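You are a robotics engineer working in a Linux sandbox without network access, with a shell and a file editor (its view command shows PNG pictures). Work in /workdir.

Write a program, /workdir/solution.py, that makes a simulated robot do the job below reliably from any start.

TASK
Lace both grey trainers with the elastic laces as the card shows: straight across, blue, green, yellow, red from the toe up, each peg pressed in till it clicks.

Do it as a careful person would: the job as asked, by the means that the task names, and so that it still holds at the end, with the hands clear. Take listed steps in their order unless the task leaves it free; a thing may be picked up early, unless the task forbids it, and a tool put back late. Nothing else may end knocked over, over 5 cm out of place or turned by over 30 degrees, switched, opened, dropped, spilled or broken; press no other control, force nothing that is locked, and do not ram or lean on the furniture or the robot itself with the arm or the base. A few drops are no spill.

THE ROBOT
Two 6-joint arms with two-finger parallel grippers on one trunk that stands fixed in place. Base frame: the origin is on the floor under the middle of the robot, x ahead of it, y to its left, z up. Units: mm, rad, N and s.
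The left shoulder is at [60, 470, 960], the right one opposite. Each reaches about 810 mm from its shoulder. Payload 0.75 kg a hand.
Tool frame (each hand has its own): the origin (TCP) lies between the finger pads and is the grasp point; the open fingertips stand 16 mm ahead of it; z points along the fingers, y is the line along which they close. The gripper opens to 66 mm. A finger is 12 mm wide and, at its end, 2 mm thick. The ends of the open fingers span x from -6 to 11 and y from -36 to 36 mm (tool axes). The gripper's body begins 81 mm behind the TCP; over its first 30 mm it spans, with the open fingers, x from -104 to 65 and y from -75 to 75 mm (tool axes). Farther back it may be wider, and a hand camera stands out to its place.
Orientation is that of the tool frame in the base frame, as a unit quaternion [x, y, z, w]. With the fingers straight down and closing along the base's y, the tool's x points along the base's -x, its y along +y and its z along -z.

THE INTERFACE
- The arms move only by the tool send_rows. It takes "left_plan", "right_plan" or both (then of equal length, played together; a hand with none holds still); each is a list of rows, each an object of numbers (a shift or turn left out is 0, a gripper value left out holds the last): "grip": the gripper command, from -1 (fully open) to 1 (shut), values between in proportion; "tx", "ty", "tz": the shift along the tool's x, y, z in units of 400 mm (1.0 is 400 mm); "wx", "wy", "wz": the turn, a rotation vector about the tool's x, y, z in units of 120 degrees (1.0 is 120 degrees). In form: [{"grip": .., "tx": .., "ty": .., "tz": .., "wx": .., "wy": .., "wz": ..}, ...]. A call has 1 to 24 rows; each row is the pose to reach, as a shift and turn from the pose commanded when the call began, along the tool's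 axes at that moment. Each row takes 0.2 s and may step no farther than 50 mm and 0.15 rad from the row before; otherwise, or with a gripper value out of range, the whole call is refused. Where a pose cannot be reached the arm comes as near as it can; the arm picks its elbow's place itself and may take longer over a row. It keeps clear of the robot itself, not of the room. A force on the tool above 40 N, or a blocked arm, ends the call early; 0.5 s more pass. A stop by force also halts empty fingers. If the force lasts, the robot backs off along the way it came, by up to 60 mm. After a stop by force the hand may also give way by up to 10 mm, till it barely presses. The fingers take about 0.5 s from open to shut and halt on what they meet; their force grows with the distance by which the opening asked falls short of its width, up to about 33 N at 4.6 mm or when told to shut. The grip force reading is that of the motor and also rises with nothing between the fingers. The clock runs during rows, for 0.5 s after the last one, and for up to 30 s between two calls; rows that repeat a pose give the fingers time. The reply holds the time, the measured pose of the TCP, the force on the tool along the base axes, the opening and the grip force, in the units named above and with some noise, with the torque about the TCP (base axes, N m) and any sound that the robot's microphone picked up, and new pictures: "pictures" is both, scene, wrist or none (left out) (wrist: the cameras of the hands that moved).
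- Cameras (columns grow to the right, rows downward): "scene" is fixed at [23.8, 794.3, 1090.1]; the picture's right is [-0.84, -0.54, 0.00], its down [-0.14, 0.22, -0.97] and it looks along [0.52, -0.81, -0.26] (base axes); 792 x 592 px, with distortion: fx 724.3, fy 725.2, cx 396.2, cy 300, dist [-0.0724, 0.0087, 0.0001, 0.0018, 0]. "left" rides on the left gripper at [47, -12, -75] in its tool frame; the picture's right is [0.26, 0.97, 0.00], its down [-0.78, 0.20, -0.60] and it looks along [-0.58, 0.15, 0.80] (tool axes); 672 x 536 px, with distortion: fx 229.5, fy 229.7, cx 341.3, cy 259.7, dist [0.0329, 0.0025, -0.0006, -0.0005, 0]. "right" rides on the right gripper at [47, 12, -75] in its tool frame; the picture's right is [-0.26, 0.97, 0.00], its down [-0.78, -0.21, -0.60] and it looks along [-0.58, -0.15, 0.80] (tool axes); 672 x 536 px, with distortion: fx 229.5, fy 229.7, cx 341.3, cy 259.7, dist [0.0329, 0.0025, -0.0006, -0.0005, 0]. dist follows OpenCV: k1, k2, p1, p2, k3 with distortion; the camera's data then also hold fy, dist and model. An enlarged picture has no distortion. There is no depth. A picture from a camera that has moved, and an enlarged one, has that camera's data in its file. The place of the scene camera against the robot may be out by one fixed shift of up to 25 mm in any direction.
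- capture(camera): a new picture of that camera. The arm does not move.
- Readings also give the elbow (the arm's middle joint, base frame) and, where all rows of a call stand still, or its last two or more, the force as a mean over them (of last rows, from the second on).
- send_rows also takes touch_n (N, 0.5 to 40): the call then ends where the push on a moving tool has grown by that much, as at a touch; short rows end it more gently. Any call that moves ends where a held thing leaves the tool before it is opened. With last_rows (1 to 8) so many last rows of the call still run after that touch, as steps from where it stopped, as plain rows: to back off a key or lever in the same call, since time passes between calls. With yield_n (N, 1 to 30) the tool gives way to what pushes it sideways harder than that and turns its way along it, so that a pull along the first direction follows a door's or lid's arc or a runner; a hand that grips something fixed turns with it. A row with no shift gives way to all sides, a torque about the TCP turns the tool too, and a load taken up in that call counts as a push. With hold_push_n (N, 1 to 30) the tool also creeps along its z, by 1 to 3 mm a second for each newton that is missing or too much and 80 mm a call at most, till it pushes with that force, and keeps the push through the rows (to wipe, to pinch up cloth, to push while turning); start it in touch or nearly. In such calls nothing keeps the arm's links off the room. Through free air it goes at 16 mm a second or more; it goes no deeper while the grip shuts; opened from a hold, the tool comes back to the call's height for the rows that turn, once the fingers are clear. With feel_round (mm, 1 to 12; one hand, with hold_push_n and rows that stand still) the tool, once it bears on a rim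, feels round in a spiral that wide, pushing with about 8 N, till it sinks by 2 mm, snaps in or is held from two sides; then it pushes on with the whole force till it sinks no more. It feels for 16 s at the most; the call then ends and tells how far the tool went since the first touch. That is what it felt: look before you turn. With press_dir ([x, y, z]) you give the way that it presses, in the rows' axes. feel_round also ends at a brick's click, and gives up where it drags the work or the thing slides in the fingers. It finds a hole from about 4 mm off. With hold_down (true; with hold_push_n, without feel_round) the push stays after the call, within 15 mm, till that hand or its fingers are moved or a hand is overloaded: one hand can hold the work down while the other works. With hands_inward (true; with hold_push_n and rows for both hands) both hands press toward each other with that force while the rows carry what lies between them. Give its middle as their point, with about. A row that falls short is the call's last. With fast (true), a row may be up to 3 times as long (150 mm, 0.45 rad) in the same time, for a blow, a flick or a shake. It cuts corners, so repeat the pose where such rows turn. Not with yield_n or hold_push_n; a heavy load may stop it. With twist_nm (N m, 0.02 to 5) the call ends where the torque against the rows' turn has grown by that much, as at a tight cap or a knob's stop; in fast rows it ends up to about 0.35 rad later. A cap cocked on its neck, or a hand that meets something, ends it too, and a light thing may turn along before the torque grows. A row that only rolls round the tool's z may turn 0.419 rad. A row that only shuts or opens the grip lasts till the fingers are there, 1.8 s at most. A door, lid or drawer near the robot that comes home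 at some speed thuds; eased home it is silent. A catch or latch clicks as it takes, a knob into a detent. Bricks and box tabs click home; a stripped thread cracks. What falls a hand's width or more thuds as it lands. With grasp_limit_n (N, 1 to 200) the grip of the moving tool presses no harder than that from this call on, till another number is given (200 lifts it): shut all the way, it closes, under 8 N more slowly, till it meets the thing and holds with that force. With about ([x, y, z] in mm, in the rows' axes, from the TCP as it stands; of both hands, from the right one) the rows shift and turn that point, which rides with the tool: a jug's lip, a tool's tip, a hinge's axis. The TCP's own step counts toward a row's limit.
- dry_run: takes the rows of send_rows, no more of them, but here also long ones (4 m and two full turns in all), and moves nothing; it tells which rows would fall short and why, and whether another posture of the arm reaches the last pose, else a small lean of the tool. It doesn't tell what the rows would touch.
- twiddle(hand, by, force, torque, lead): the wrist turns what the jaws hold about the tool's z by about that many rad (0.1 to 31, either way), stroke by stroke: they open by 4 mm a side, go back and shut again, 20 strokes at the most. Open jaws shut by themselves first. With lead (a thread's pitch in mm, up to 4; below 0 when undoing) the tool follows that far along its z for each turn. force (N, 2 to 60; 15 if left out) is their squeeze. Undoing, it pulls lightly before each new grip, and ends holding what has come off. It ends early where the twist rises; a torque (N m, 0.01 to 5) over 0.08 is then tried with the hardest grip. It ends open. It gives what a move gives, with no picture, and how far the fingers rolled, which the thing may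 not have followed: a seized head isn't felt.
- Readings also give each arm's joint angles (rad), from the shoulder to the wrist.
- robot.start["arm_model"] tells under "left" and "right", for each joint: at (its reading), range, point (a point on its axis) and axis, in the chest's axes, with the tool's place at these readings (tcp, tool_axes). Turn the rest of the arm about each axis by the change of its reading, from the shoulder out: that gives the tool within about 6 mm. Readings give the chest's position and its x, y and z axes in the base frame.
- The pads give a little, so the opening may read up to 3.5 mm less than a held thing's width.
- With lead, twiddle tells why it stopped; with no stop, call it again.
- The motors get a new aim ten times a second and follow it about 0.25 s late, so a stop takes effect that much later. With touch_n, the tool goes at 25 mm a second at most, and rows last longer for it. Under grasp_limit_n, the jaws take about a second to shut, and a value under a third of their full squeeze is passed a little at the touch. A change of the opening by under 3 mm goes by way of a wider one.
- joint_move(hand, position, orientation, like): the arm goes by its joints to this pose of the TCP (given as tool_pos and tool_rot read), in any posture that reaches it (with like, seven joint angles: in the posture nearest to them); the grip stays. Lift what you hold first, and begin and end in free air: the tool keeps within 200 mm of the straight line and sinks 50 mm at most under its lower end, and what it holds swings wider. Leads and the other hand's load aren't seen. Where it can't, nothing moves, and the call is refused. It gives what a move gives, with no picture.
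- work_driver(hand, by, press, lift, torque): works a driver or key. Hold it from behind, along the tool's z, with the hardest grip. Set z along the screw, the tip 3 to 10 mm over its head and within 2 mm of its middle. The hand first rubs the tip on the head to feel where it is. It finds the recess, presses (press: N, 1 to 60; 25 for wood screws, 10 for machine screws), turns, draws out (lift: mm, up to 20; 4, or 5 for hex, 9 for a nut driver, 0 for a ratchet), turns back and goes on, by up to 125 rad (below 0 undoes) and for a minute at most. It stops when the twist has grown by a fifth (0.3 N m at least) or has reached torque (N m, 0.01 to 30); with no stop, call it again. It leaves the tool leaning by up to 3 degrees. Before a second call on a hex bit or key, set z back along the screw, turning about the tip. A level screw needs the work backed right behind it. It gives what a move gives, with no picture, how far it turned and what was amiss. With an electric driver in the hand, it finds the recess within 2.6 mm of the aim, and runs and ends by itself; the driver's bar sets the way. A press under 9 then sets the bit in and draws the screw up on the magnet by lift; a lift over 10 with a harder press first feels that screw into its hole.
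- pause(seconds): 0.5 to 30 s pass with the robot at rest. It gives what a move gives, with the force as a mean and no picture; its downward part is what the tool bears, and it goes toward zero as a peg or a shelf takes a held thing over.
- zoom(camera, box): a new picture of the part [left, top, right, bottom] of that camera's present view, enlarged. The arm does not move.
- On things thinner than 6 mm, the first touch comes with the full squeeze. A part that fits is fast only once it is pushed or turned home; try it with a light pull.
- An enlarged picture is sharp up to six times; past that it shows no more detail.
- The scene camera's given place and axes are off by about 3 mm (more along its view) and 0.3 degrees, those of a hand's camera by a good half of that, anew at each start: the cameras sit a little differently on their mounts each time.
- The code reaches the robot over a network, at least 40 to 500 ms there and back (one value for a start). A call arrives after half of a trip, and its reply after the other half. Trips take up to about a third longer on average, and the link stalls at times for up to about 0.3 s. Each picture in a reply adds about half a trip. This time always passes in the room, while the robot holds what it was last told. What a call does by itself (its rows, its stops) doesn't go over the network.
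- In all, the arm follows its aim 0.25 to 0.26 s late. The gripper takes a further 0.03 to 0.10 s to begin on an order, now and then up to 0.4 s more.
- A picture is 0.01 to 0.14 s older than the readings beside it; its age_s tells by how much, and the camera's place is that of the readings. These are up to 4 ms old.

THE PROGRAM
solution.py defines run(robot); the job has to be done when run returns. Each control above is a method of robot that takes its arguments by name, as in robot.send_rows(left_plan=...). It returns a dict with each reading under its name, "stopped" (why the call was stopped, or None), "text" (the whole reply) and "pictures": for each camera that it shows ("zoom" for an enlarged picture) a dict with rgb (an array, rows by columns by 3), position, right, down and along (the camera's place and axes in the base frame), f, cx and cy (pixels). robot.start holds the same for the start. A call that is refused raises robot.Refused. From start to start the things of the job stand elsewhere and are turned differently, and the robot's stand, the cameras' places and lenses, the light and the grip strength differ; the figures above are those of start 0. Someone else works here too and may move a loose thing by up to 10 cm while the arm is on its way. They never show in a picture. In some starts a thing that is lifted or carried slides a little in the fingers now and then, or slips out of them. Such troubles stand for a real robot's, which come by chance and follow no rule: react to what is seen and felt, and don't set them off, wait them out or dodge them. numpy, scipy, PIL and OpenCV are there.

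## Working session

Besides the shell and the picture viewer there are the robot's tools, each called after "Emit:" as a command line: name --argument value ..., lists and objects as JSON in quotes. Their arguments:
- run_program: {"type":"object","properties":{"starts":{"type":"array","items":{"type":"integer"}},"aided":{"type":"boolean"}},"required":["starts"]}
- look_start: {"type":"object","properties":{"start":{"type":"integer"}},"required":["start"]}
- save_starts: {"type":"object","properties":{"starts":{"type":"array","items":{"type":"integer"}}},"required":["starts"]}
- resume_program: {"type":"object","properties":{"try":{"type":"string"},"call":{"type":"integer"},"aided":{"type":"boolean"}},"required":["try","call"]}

Start 0 reads:
time_s: 0.0
left_tool_pos: [313.5, 163.5, 1037.3]
left_tool_rot: [0.001, 1.0, 0.006, -0.005]
left_contact_force: [0.1, 0.4, 0.5]
left_wrist_torque: [-0.01, 0.02, 0.0]
left_grip_width: 66.1
left_grip_force: 0.1
left_joint angles: [0.88, 0.141, 0.0, 1.468, 0.0, 1.548, 0.876]
left_elbow: [124.0, 395.3, 1249.8]
right_tool_pos: [278.1, -76.5, 1051.9]
right_tool_rot: [-0.003, 1.0, -0.008, -0.004]
right_contact_force: [-0.7, -0.3, 0.1]
right_wrist_torque: [-0.01, -0.01, 0.02]
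right_grip_width: 65.9
right_grip_force: 0.1
right_joint angles: [1.065, 0.335, 0.0, 1.143, 0.0, 1.681, 1.059]
right_elbow: [135.3, -335.3, 1225.6]
chest position: [0.2, -0.1, 959.8]
chest axes: [[1.0, 0.0, 0.0], [0.0, 1.0, 0.0], [0.0, 0.0, 1.0]]
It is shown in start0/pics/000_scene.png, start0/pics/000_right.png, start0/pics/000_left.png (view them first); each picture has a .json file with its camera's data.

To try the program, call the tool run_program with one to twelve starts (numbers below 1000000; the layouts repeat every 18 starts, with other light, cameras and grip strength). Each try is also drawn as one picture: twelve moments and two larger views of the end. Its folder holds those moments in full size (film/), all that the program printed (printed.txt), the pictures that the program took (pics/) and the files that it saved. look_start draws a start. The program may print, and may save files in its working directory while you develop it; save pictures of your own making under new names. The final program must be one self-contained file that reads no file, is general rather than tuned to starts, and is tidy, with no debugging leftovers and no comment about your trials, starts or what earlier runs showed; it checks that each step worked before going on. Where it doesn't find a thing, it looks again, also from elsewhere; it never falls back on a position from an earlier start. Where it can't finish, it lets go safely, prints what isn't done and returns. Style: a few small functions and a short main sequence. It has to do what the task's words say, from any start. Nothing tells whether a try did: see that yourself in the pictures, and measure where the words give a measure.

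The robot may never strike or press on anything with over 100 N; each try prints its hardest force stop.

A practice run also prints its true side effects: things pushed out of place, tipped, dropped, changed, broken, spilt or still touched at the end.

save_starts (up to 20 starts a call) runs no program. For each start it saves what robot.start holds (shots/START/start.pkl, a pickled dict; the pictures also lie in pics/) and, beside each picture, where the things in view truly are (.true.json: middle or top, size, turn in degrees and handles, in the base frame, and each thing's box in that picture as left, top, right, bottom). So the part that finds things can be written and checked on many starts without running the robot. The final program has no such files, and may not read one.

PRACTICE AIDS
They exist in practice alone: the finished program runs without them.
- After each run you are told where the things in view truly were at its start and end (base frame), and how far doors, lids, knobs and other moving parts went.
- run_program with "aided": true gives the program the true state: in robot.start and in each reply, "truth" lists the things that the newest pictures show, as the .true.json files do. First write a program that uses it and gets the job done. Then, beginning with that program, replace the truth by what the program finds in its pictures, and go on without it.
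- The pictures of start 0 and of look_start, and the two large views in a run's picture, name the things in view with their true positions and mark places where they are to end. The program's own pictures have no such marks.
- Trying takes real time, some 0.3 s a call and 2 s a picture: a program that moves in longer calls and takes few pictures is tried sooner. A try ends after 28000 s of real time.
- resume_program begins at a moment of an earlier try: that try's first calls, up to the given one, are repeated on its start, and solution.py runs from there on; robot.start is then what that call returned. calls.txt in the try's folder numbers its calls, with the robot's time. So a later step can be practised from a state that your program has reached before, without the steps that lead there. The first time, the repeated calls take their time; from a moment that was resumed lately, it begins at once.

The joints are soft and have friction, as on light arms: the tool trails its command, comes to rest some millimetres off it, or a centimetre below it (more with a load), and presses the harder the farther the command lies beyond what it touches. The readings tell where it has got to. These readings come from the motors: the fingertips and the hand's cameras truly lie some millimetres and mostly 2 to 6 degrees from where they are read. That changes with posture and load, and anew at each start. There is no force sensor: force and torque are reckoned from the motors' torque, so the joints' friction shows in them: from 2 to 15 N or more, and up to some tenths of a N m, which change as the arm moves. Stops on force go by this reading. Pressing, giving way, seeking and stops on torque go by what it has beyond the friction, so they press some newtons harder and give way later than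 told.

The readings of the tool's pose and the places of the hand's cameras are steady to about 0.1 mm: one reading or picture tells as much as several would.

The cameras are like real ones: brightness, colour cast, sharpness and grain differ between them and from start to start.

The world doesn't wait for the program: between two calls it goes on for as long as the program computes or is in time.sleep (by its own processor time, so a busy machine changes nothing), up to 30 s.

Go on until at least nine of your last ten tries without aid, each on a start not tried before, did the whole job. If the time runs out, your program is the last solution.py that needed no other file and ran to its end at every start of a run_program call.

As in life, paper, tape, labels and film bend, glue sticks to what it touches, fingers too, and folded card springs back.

```bash
cd /workdir; ls -laR . | head -50; cat start0/pics/*.json; nproc; free -g; python3 --version
```

```text
.:
total 16
drwxr-xr-x  4 agent agent 4096 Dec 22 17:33 .
drwxr-xr-x 22 root  root  4096 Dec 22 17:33 ..
drwxr-xr-x  2 agent agent 4096 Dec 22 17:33 pics
drwxr-xr-x  3 agent agent 4096 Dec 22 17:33 start0

./pics:
total 8
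drwxr-xr-x 2 agent agent 4096 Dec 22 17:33 .
drwxr-xr-x 4 agent agent 4096 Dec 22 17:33 ..

./start0:
total 12
drwxr-xr-x 3 agent agent 4096 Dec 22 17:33 .
drwxr-xr-x 4 agent agent 4096 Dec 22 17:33 ..
drwxr-xr-x 2 agent agent 4096 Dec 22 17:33 pics

./start0/pics:
total 1540
drwxr-xr-x 2 agent agent   4096 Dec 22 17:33 .
drwxr-xr-x 3 agent agent   4096 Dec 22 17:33 ..
-rw-r--r-- 1 agent agent    273 Jan  1  1970 000_left.json
-rw-r--r-- 1 agent agent 438605 Jan  1  1970 000_left.png
-rw-r--r-- 1 agent agent    277 Jan  1  1970 000_right.json
-rw-r--r-- 1 agent agent 467962 Jan  1  1970 000_right.png
-rw-r--r-- 1 agent agent    274 Jan  1  1970 000_scene.json
-rw-r--r-- 1 agent agent 641792 Jan  1  1970 000_scene.png
{"position": [267.4, 150.4, 1112.5], "right": [-0.2543, 0.967, 0.0162], "down": [0.7823, 0.1958, 0.5914], "along": [0.5687, 0.163, -0.8063], "f": 229.5, "cx": 341.3, "cy": 259.7, "fy": 229.7, "dist": [0.0329, 0.0025, -0.0006, -0.0005, 0], "model": "radial", "age_s": 0.047}{"position": [231.5, -62.7, 1128.5], "right": [0.2496, 0.9682, -0.0151], "down": [0.7817, -0.1922, 0.5932], "along": [0.5715, -0.1598, -0.8049], "f": 229.5, "cx": 341.3, "cy": 259.7, "fy": 229.7, "dist": [0.0329, 0.0025, -0.0006, -0.0005, 0], "model": "radial", "age_s": 0.052}{"position": [23.8, 794.3, 1090.1], "right": [-0.8402, -0.5423, 0.0], "down": [-0.1413, 0.2189, -0.9655], "along": [0.5236, -0.8112, -0.2605], "f": 724.3, "cx": 396.2, "cy": 300.0, "fy": 725.2, "dist": [-0.0724, 0.0087, 0.0001, 0.0018, 0], "model": "radial", "age_s": 0.062}2
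               total        used        free      shared  buff/cache   available
Mem:               3           0           3           0           0           3
Swap:              0           0           0
Python 3.13.15
```

View /workdir/start0/pics/000_scene.png

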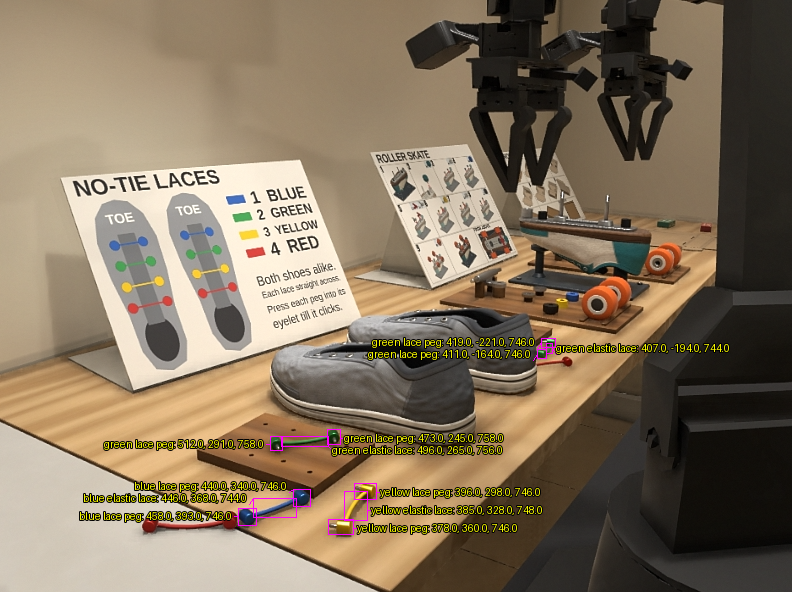

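View /workdir/start0/pics/000_right.png

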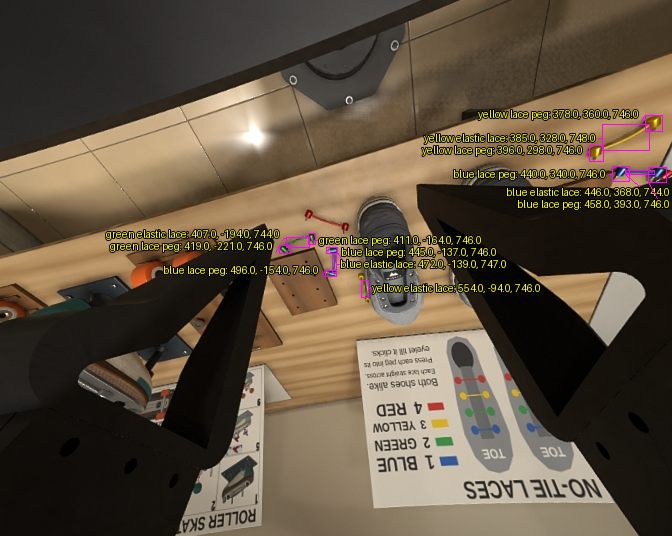

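View /workdir/start0/pics/000_left.png

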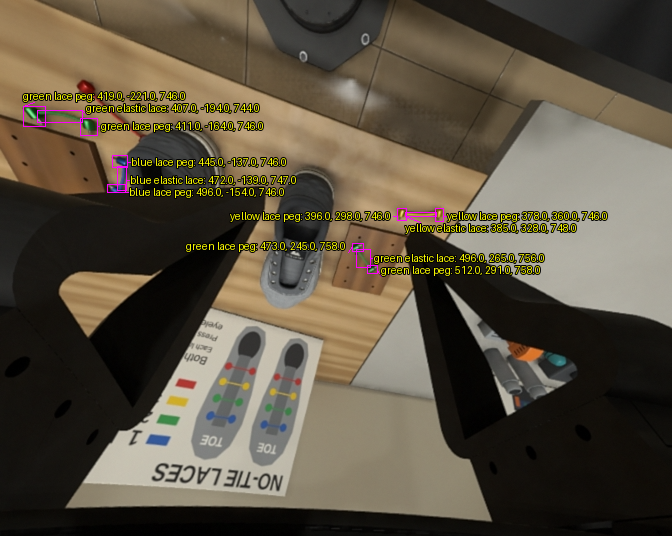

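Emit:
save_starts --starts '[0,1,2,3,4,5,6,7,8,9,10,11,12,13,14,15,16,17]'

```text
shots/0: start.pkl, pics/000_scene.true.json, pics/000_right.true.json, pics/000_left.true.json
shots/1: start.pkl, pics/000_scene.true.json, pics/000_right.true.json, pics/000_left.true.json
shots/2: start.pkl, pics/000_scene.true.json, pics/000_right.true.json, pics/000_left.true.json
shots/3: start.pkl, pics/000_scene.true.json, pics/000_right.true.json, pics/000_left.true.json
shots/4: start.pkl, pics/000_scene.true.json, pics/000_right.true.json, pics/000_left.true.json
shots/5: start.pkl, pics/000_scene.true.json, pics/000_right.true.json, pics/000_left.true.json
shots/6: start.pkl, pics/000_scene.true.json, pics/000_right.true.json, pics/000_left.true.json
shots/7: start.pkl, pics/000_scene.true.json, pics/000_right.true.json, pics/000_left.true.json
shots/8: start.pkl, pics/000_scene.true.json, pics/000_right.true.json, pics/000_left.true.json
shots/9: start.pkl, pics/000_scene.true.json, pics/000_right.true.json, pics/000_left.true.json
shots/10: start.pkl, pics/000_scene.true.json, pics/000_right.true.json, pics/000_left.true.json
shots/11: start.pkl, pics/000_scene.true.json, pics/000_right.true.json, pics/000_left.true.json
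shots/12: start.pkl, pics/000_scene.true.json, pics/000_right.true.json, pics/000_left.true.json
shots/13: start.pkl, pics/000_scene.true.json, pics/000_right.true.json, pics/000_left.true.json
shots/14: start.pkl, pics/000_scene.true.json, pics/000_right.true.json, pics/000_left.true.json
shots/15: start.pkl, pics/000_scene.true.json, pics/000_right.true.json, pics/000_left.true.json
shots/16: start.pkl, pics/000_scene.true.json, pics/000_right.true.json, pics/000_left.true.json
shots/17: start.pkl, pics/000_scene.true.json, pics/000_right.true.json, pics/000_left.true.json
```

```bash
cd /workdir; ls -la shots/0 shots/0/pics; cat shots/0/pics/000_scene.true.json; echo; cat shots/0/pics/000_left.true.json; echo;  cat shots/0/pics/000_right.true.json; python3 -c "
import pickle
s=pickle.load(open('shots/0/start.pkl','rb'))
for k,v in s.items():
    if k!='pictures': print(k,':',v)
    else:
        for c,p in v.items(): print(c,{a:(b if a!='rgb' else b.shape) for a,b in p.items()})
"; pip list 2>/dev/null
```

```text
shots/0:
total 3504
drwxr-xr-x  3 agent agent    4096 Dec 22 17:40 .
drwxr-xr-x 20 agent agent    4096 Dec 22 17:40 ..
drwxr-xr-x  2 agent agent    4096 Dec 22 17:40 pics
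-rw-r--r--  1 agent agent 3572769 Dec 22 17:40 start.pkl

shots/0/pics:
total 1552
drwxr-xr-x 2 agent agent   4096 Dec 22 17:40 .
drwxr-xr-x 3 agent agent   4096 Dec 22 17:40 ..
-rw-r--r-- 1 agent agent    273 Jan  1  1970 000_left.json
-rw-r--r-- 1 agent agent 437919 Jan  1  1970 000_left.png
-rw-r--r-- 1 agent agent   2945 Jan  1  1970 000_left.true.json
-rw-r--r-- 1 agent agent    277 Jan  1  1970 000_right.json
-rw-r--r-- 1 agent agent 467729 Jan  1  1970 000_right.png
-rw-r--r-- 1 agent agent   2980 Jan  1  1970 000_right.true.json
-rw-r--r-- 1 agent agent    274 Jan  1  1970 000_scene.json
-rw-r--r-- 1 agent agent 646219 Jan  1  1970 000_scene.png
-rw-r--r-- 1 agent agent   2951 Jan  1  1970 000_scene.true.json
{"time_s": 0.0, "things": [{"name": "blue elastic lace", "centre": [446.0, 368.0, 744.0], "corners": [[439.0, 347.0, 745.0], [439.0, 347.0, 745.0], [452.0, 388.0, 745.0], [452.0, 388.0, 745.0]], "top_z": 745.0, "box": [253, 498, 296, 517]}, {"name": "blue lace peg", "centre": [440.0, 340.0, 746.0], "size": [12.0, 12.0, 20.0], "yaw": 69.0, "tilt": 90, "foot_top_z": [739.0, 753.0], "box": [293, 489, 310, 506]}, {"name": "blue lace peg", "centre": [458.0, 393.0, 746.0], "size": [12.0, 12.0, 20.0], "yaw": -107.0, "tilt": 90, "foot_top_z": [739.0, 753.0], "box": [238, 508, 256, 525]}, {"name": "blue elastic lace", "centre": [472.0, -139.0, 747.0], "corners": [[452.0, -134.0, 746.0], [492.0, -148.0, 746.0], [492.0, -148.0, 746.0], [452.0, -134.0, 746.0]], "top_z": 747.0}, {"name": "blue lace peg", "centre": [496.0, -154.0, 746.0], "size": [12.0, 12.0, 20.0], "yaw": 150.0, "tilt": 90, "foot_top_z": [740.0, 752.0]}, {"name": "blue lace peg", "centre": [445.0, -137.0, 746.0], "size": [12.0, 12.0, 20.0], "yaw": -9.0, "tilt": 90, "foot_top_z": [740.0, 752.0]}, {"name":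 "green elastic lace", "centre": [496.0, 265.0, 756.0], "corners": [[480.0, 247.0, 757.0], [480.0, 247.0, 757.0], [511.0, 284.0, 757.0], [511.0, 284.0, 757.0]], "top_z": 757.0, "box": [281, 436, 328, 446]}, {"name": "green lace peg", "centre": [512.0, 291.0, 758.0], "size": [12.0, 12.0, 20.0], "yaw": -127.0, "tilt": 90, "foot_top_z": [751.0, 765.0], "box": [270, 436, 282, 450]}, {"name": "green lace peg", "centre": [473.0, 245.0, 758.0], "size": [12.0, 12.0, 20.0], "yaw": 46.0, "tilt": 90, "foot_top_z": [751.0, 765.0], "box": [327, 429, 340, 444]}, {"name": "green elastic lace", "centre": [407.0, -194.0, 744.0], "corners": [[406.0, -170.0, 745.0], [413.0, -217.0, 745.0], [413.0, -217.0, 745.0], [406.0, -170.0, 745.0]], "top_z": 745.0, "box": [546, 343, 552, 353]}, {"name": "green lace peg", "centre": [419.0, -221.0, 746.0], "size": [12.0, 12.0, 20.0], "yaw": 113.0, "tilt": 90, "foot_top_z": [739.0, 753.0], "box": [541, 338, 555, 347]}, {"name": "green lace peg", "centre": [411.0, -164.0, 746.0], "size": [12.0, 12.0, 20.0], "yaw": -96.0, "tilt": 90, "foot_top_z": [739.0, 753.0], "box": [537, 349, 546, 358]}, {"name": "yellow elastic lace", "centre": [385.0, 328.0, 748.0], "corners": [[377.0, 352.0, 747.0], [391.0, 303.0, 747.0], [391.0, 303.0, 747.0], [377.0, 352.0, 747.0]], "top_z": 749.0, "box": [344, 491, 367, 520]}, {"name": "yellow lace peg", "centre": [378.0, 360.0, 746.0], "size": [12.0, 12.0, 20.0], "yaw": -65.0, "tilt": 90, "foot_top_z": [739.0, 753.0], "box": [328, 519, 353, 534]}, {"name": "yellow lace peg", "centre": [396.0, 298.0, 746.0], "size": [12.0, 12.0, 20.0], "yaw": 99.0, "tilt": 90, "foot_top_z": [739.0, 753.0], "box": [354, 483, 376, 499]}, {"name": "yellow elastic lace", "centre": [554.0, -94.0, 746.0], "corners": [[528.0, -95.0, 746.0], [528.0, -95.0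, 746.0], [580.0, -95.0, 746.0], [580.0, -95.0, 746.0]], "top_z": 746.0}]}
{"time_s": 0.0, "things": [{"name": "blue elastic lace", "centre": [446.0, 368.0, 744.0], "corners": [[439.0, 347.0, 745.0], [439.0, 347.0, 745.0], [452.0, 388.0, 745.0], [452.0, 388.0, 745.0]], "top_z": 745.0}, {"name": "blue lace peg", "centre": [440.0, 340.0, 746.0], "size": [12.0, 12.0, 20.0], "yaw": 69.0, "tilt": 90, "foot_top_z": [739.0, 753.0]}, {"name": "blue lace peg", "centre": [458.0, 393.0, 746.0], "size": [12.0, 12.0, 20.0], "yaw": -107.0, "tilt": 90, "foot_top_z": [739.0, 753.0]}, {"name": "blue elastic lace", "centre": [472.0, -139.0, 747.0], "corners": [[452.0, -134.0, 746.0], [492.0, -148.0, 746.0], [492.0, -148.0, 746.0], [452.0, -134.0, 746.0]], "top_z": 747.0, "box": [117, 166, 126, 190]}, {"name": "blue lace peg", "centre": [496.0, -154.0, 746.0], "size": [12.0, 12.0, 20.0], "yaw": 150.0, "tilt": 90, "foot_top_z": [740.0, 752.0], "box": [107, 184, 125, 192]}, {"name": "blue lace peg", "centre": [445.0, -137.0, 746.0], "size": [12.0, 12.0, 20.0], "yaw": -9.0, "tilt": 90, "foot_top_z": [740.0, 752.0], "box": [112, 155, 127, 167]}, {"name": "green elastic lace", "centre": [496.0, 265.0, 756.0], "corners": [[480.0, 247.0, 757.0], [480.0, 247.0, 757.0], [511.0, 284.0, 757.0], [511.0, 284.0, 757.0]], "top_z": 757.0, "box": [356, 249, 370, 267]}, {"name": "green lace peg", "centre": [512.0, 291.0, 758.0], "size": [12.0, 12.0, 20.0], "yaw": -127.0, "tilt": 90, "foot_top_z": [751.0, 765.0], "box": [367, 265, 377, 273]}, {"name": "green lace peg", "centre": [473.0, 245.0, 758.0], "size": [12.0, 12.0, 20.0], "yaw": 46.0, "tilt": 90, "foot_top_z": [751.0, 765.0], "box": [352, 243, 363, 251]}, {"name": "green elastic lace", "centre": [407.0, -194.0, 744.0], "corners": [[406.0, -170.0, 745.0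], [413.0, -217.0, 745.0], [413.0, -217.0, 745.0], [406.0, -170.0, 745.0]], "top_z": 745.0, "box": [37, 110, 82, 122]}, {"name": "green lace peg", "centre": [419.0, -221.0, 746.0], "size": [12.0, 12.0, 20.0], "yaw": 113.0, "tilt": 90, "foot_top_z": [739.0, 753.0], "box": [23, 106, 45, 126]}, {"name": "green lace peg", "centre": [411.0, -164.0, 746.0], "size": [12.0, 12.0, 20.0], "yaw": -96.0, "tilt": 90, "foot_top_z": [739.0, 753.0], "box": [80, 118, 97, 135]}, {"name": "yellow elastic lace", "centre": [385.0, 328.0, 748.0], "corners": [[377.0, 352.0, 747.0], [391.0, 303.0, 747.0], [391.0, 303.0, 747.0], [377.0, 352.0, 747.0]], "top_z": 749.0, "box": [405, 212, 436, 216]}, {"name": "yellow lace peg", "centre": [378.0, 360.0, 746.0], "size": [12.0, 12.0, 20.0], "yaw": -65.0, "tilt": 90, "foot_top_z": [739.0, 753.0], "box": [435, 208, 443, 221]}, {"name": "yellow lace peg", "centre": [396.0, 298.0, 746.0], "size": [12.0, 12.0, 20.0], "yaw": 99.0, "tilt": 90, "foot_top_z": [739.0, 753.0], "box": [397, 208, 406, 220]}, {"name": "yellow elastic lace", "centre": [554.0, -94.0, 746.0], "corners": [[528.0, -95.0, 746.0], [528.0, -95.0, 746.0], [580.0, -95.0, 746.0], [580.0, -95.0, 746.0]], "top_z": 746.0}]}
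{"time_s": 0.0, "things": [{"name": "blue elastic lace", "centre": [446.0, 368.0, 744.0], "corners": [[439.0, 347.0, 745.0], [439.0, 347.0, 745.0], [452.0, 388.0, 745.0], [452.0, 388.0, 745.0]], "top_z": 745.0, "box": [625, 170, 654, 174]}, {"name": "blue lace peg", "centre": [440.0, 340.0, 746.0], "size": [12.0, 12.0, 20.0], "yaw": 69.0, "tilt": 90, "foot_top_z": [739.0, 753.0], "box": [612, 166, 629, 181]}, {"name": "blue lace peg", "centre": [458.0, 393.0, 746.0], "size": [12.0, 12.0, 20.0], "yaw": -107.0, "tilt": 90, "foot_top_z": [739.0, 753.0], "box": [648, 167, 666, 182]}, {"name": "blue elastic lace", "centre": [472.0, -139.0, 747.0], "corners": [[452.0, -134.0, 746.0], [492.0, -148.0, 746.0], [492.0, -148.0, 746.0], [452.0, -134.0, 746.0]], "top_z": 747.0, "box": [332, 253, 336, 272]}, {"name": "blue lace peg", "centre": [496.0, -154.0, 746.0], "size": [12.0, 12.0, 20.0], "yaw": 150.0, "tilt": 90, "foot_top_z": [740.0, 752.0], "box": [325, 270, 336, 276]}, {"name": "blue lace peg", "centre": [445.0, -137.0, 746.0], "size": [12.0, 12.0, 20.0], "yaw": -9.0, "tilt": 90, "foot_top_z": [740.0, 752.0], "box": [326, 247, 337, 253]}, {"name": "green elastic lace", "centre": [496.0, 265.0, 756.0], "corners": [[480.0, 247.0, 757.0], [480.0, 247.0, 757.0], [511.0, 284.0, 757.0], [511.0, 284.0, 757.0]], "top_z": 757.0}, {"name": "green lace peg", "centre": [512.0, 291.0, 758.0], "size": [12.0, 12.0, 20.0], "yaw": -127.0, "tilt": 90, "foot_top_z": [751.0, 765.0]}, {"name": "green lace peg", "centre": [473.0, 245.0, 758.0], "size": [12.0, 12.0, 20.0], "yaw": 46.0, "tilt": 90, "foot_top_z": [751.0, 765.0]}, {"name": "green elastic lace", "centre": [407.0, -194.0, 744.0], "corners": [[406.0, -170.0, 745.0], [413.0, -217.0, 745.0], [413.0, -217.0, 745.0], [406.0, -170.0, 745.0]],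 "top_z": 745.0, "box": [286, 237, 309, 247]}, {"name": "green lace peg", "centre": [419.0, -221.0, 746.0], "size": [12.0, 12.0, 20.0], "yaw": 113.0, "tilt": 90, "foot_top_z": [739.0, 753.0], "box": [279, 245, 290, 253]}, {"name": "green lace peg", "centre": [411.0, -164.0, 746.0], "size": [12.0, 12.0, 20.0], "yaw": -96.0, "tilt": 90, "foot_top_z": [739.0, 753.0], "box": [308, 233, 315, 244]}, {"name": "yellow elastic lace", "centre": [385.0, 328.0, 748.0], "corners": [[377.0, 352.0, 747.0], [391.0, 303.0, 747.0], [391.0, 303.0, 747.0], [377.0, 352.0, 747.0]], "top_z": 749.0, "box": [602, 124, 649, 150]}, {"name": "yellow lace peg", "centre": [378.0, 360.0, 746.0], "size": [12.0, 12.0, 20.0], "yaw": -65.0, "tilt": 90, "foot_top_z": [739.0, 753.0], "box": [645, 115, 662, 131]}, {"name": "yellow lace peg", "centre": [396.0, 298.0, 746.0], "size": [12.0, 12.0, 20.0], "yaw": 99.0, "tilt": 90, "foot_top_z": [739.0, 753.0], "box": [589, 145, 603, 161]}, {"name": "yellow elastic lace", "centre": [554.0, -94.0, 746.0], "corners": [[528.0, -95.0, 746.0], [528.0, -95.0, 746.0], [580.0, -95.0, 746.0], [580.0, -95.0, 746.0]], "top_z": 746.0, "box": [361, 280, 368, 297]}]}stopped : None
text : time_s: 0.0
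left_tool_pos: [313.5, 163.5, 1037.3]
left_tool_rot: [0.001, 1.0, 0.006, -0.005]
left_contact_force: [0.1, 0.4, 0.5]
left_wrist_torque: [-0.01, 0.02, 0.0]
left_grip_width: 66.1
left_grip_force: 0.1
left_joint angles: [0.88, 0.141, 0.0, 1.468, 0.0, 1.548, 0.876]
left_elbow: [124.0, 395.3, 1249.8]
right_tool_pos: [278.1, -76.5, 1051.9]
right_tool_rot: [-0.003, 1.0, -0.008, -0.004]
right_contact_force: [-0.7, -0.3, 0.1]
right_wrist_torque: [-0.01, -0.01, 0.02]
right_grip_width: 65.9
right_grip_force: 0.1
right_joint angles: [1.065, 0.335, 0.0, 1.143, 0.0, 1.681, 1.059]
right_elbow: [135.3, -335.3, 1225.6]
chest position: [0.2, -0.1, 959.8]
chest axes: [[1.0, 0.0, 0.0], [0.0, 1.0, 0.0], [0.0, 0.0, 1.0]]
time_s : 0.0
left_tool_pos : [313.5, 163.5, 1037.3]
left_tool_rot : [0.001, 1.0, 0.006, -0.005]
left_contact_force : [0.1, 0.4, 0.5]
left_wrist_torque : [-0.01, 0.02, 0.0]
left_grip_width : 66.1
left_grip_force : 0.1
left_joint angles : [0.88, 0.141, 0.0, 1.468, 0.0, 1.548, 0.876]
left_elbow : [124.0, 395.3, 1249.8]
right_tool_pos : [278.1, -76.5, 1051.9]
right_tool_rot : [-0.003, 1.0, -0.008, -0.004]
right_contact_force : [-0.7, -0.3, 0.1]
right_wrist_torque : [-0.01, -0.01, 0.02]
right_grip_width : 65.9
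right_grip_force : 0.1
right_joint angles : [1.065, 0.335, 0.0, 1.143, 0.0, 1.681, 1.059]
right_elbow : [135.3, -335.3, 1225.6]
chest position : [0.2, -0.1, 959.8]
chest axes : [[1.0, 0.0, 0.0], [0.0, 1.0, 0.0], [0.0, 0.0, 1.0]]
scene {'position': array([  23.8,  794.3, 1090.1]), 'right': array([-0.8402, -0.5423,  0.    ]), 'down': array([-0.1413,  0.2189, -0.9655]), 'along': array([ 0.5236, -0.8112, -0.2605]), 'f': 724.3, 'cx': 396.2, 'cy': 300.0, 'fy': 725.2, 'dist': array([-0.0724,  0.0087,  0.0001,  0.0018,  0.    ]), 'model': 'radial', 'age_s': 0.062, 'rgb': (592, 792, 3)}
right {'position': array([ 231.5,  -62.7, 1128.5]), 'right': array([ 0.2496,  0.9682, -0.0151]), 'down': array([ 0.7817, -0.1922,  0.5932]), 'along': array([ 0.5715, -0.1598, -0.8049]), 'f': 229.5, 'cx': 341.3, 'cy': 259.7, 'fy': 229.7, 'dist': array([ 0.0329,  0.0025, -0.0006, -0.0005,  0.    ]), 'model': 'radial', 'age_s': 0.052, 'rgb': (536, 672, 3)}
left {'position': array([ 267.4,  150.4, 1112.5]), 'right': array([-0.2543,  0.967 ,  0.0162]), 'down': array([0.7823, 0.1958, 0.5914]), 'along': array([ 0.5687,  0.163 , -0.8063]), 'f': 229.5, 'cx': 341.3, 'cy': 259.7, 'fy': 229.7, 'dist': array([ 0.0329,  0.0025, -0.0006, -0.0005,  0.    ]), 'model': 'radial', 'age_s': 0.047, 'rgb': (536, 672, 3)}
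arm_model : {'left': {'at': [0.87965, 0.14137, 0.0, 1.468, 0.0007, 1.54863, 0.87616], 'range': [[-3.05433, 3.05433], [-1.81514, 1.22173], [0.0, 0.0], [0.03491, 3.10669], [-3.05433, 3.05433], [-1.8326, 2.19911], [-3.05433, 3.05433]], 'point': [[60.0, 470.0, -48.0], [60.0, 470.0, 0.0], [60.0, 470.0, 0.0], [124.5, 392.0, 288.6], [251.9, 238.0, 280.9], [315.6, 161.0, 277.0], [314.4, 162.3, 172.3]], 'axis': [[0.0, 0.0, -1.0], [0.7705, 0.6374, 0.0], [0.0, 0.0, 0.0], [0.7705, 0.6374, 0.0], [-0.6369, 0.77, 0.0386], [0.7705, 0.6374, -0.0008], [0.0112, -0.0123, 0.9999]], 'slides': [False, False, False, False, False, False, False], 'tcp': [313.5, 163.5, 77.3], 'tool_axes': [[-0.9999, 0.0026, 0.0104], [0.0027, 0.9999, 0.0123], [-0.0104, 0.0123, -0.9999]]}, 'right': {'at': [1.06517, 0.33475, 0.0, 1.14337, 0.00017, 1.68128, 1.05907], 'range': [[-3.05433, 3.05433], [-1.81514, 1.22173], [0.0, 0.0], [0.03491, 3.10669], [-3.05433, 3.05433], [-1.8326, 2.19911], [-3.05433, 3.05433]], 'point': [[60.0, -470.0, -48.0], [60.0, -470.0, 0.0], [60.0, -470.0, 0.0], [135.0, -334.6, 263.8], [231.4, -160.3, 282.3], [279.6, -73.2, 291.6], [278.7, -74.8, 186.9]], 'axis': [[0.0, 0.0, 1.0], [-0.8749, 0.4843, 0.0], [0.0, 0.0, 0.0], [-0.8749, 0.4843, 0.0], [0.4822, 0.8711, 0.0927], [-0.8749, 0.4843, 0.0001], [-0.0086, -0.0153, -0.9998]], 'slides': [False, False, False, False, False, False, False], 'tcp': [278.0, -76.3, 91.9], 'tool_axes': [[-1.0, -0.0054, 0.0079], [-0.0055, 0.9999, -0.0153], [-0.0078, -0.0153, -0.9999]]}}
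```

```bash
cd /workdir; mkdir -p v; python3 -c "
import pickle,numpy as np,cv2
from PIL import Image
for part in range(2):
    ims=[]
    for i in range(9*part,9*part+9):
        s=pickle.load(open(f'shots/{i}/start.pkl','rb'))
        im=s['pictures']['scene']['rgb'].copy()
        im=cv2.resize(im,(660,494),interpolation=cv2.INTER_AREA)
        cv2.putText(im,str(i),(10,30),0,1,(255,0,0),2)
        ims.append(im)
        print(i,s['left_tool_pos'],s['right_tool_pos'],s['pictures']['scene']['position'],s['pictures']['scene']['f'],s['pictures']['left']['f'],s['pictures']['left']['rgb'].shape, s['chest position'])
    Image.fromarray(np.vstack([np.hstack(ims[j*3:j*3+3]) for j in range(3)])).save(f'v/scenes{part}.png')
"
```

```text
0 [313.5, 163.5, 1037.3] [278.1, -76.5, 1051.9] [  23.8  794.3 1090.1] 724.3 229.5 (536, 672, 3) [0.2, -0.1, 959.8]
1 [418.3, 228.7, 1007.5] [373.7, -185.1, 1015.7] [  21.6 -241.7 1532.8] 667.8 229.5 (536, 672, 3) [0.0, 0.2, 960.1]
2 [337.0, 104.2, 1027.5] [302.0, -182.9, 1087.4] [ 218.8  758.5 1413.6] 610.1 229.5 (536, 672, 3) [-0.1, -0.0, 960.0]
3 [371.1, 321.6, 1067.7] [342.2, -82.9, 970.8] [ 350.2 -754.3 1175.8] 641.6 229.5 (536, 672, 3) [-0.1, 0.2, 960.1]
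4 [337.2, 101.7, 1014.7] [321.6, -146.3, 1062.8] [ -36.2  803.2 1806.2] 739.8 229.5 (536, 672, 3) [-0.1, -0.2, 960.2]
5 [364.2, 202.8, 1036.5] [345.0, -70.3, 970.6] [  95.4  806.6 1475.5] 639.6 229.5 (536, 672, 3) [-0.3, -0.1, 960.1]
6 [274.4, 90.8, 1060.6] [258.5, -129.8, 1097.8] [ 221.5 -803.3 1196.5] 660.5 229.5 (536, 672, 3) [-0.2, 0.1, 960.1]
7 [378.1, 306.1, 1031.2] [351.5, -17.9, 969.9] [   2.8  819.8 1414.1] 680.9 229.5 (536, 672, 3) [0.2, -0.2, 960.0]
8 [345.3, 68.0, 970.6] [321.1, -145.7, 1006.6] [ 300.7 1023.6 1657. ] 739.8 229.5 (536, 672, 3) [0.1, -0.0, 960.3]
9 [321.7, 145.9, 1007.6] [310.1, -168.4, 1047.3] [ 124.7  818.9 1151.1] 739.8 229.5 (536, 672, 3) [0.2, 0.0, 959.9]
10 [334.8, 110.9, 999.9] [318.6, -150.7, 1045.3] [ -62.   659.  1847.8] 739.8 229.5 (536, 672, 3) [-0.0, 0.0, 960.1]
11 [386.9, 155.7, 971.3] [337.7, -99.0, 1019.0] [  31.9 -275.6 1606.9] 624.6 229.5 (536, 672, 3) [-0.1, 0.1, 960.0]
12 [347.8, 231.9, 1063.9] [349.7, -35.2, 970.2] [   4.2  761.1 1357. ] 739.8 229.5 (536, 672, 3) [0.1, -0.1, 960.1]
13 [268.6, 106.9, 1074.2] [266.7, -110.6, 1067.4] [  37.7 1058.7 1603.8] 739.8 229.5 (536, 672, 3) [0.1, 0.0, 959.9]
14 [320.5, 149.2, 1013.4] [356.9, -217.3, 1022.8] [ -88.7  693.8 1747. ] 727.8 229.5 (536, 672, 3) [-0.1, 0.1, 960.1]
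15 [346.6, 62.5, 1036.6] [311.5, -165.1, 1065.5] [  60.   699.  1840.6] 739.8 229.5 (536, 672, 3) [-0.1, 0.0, 960.1]
16 [342.6, 82.3, 970.5] [370.1, -191.7, 997.5] [ 190.4 -601.2 1371.8] 672.8 229.5 (536, 672, 3) [-0.3, -0.1, 959.9]
17 [334.0, 113.7, 1003.5] [265.5, -112.9, 1063.1] [ 147.1  754.1 1072.4] 734.7 229.5 (536, 672, 3) [0.0, -0.1, 959.9]
```

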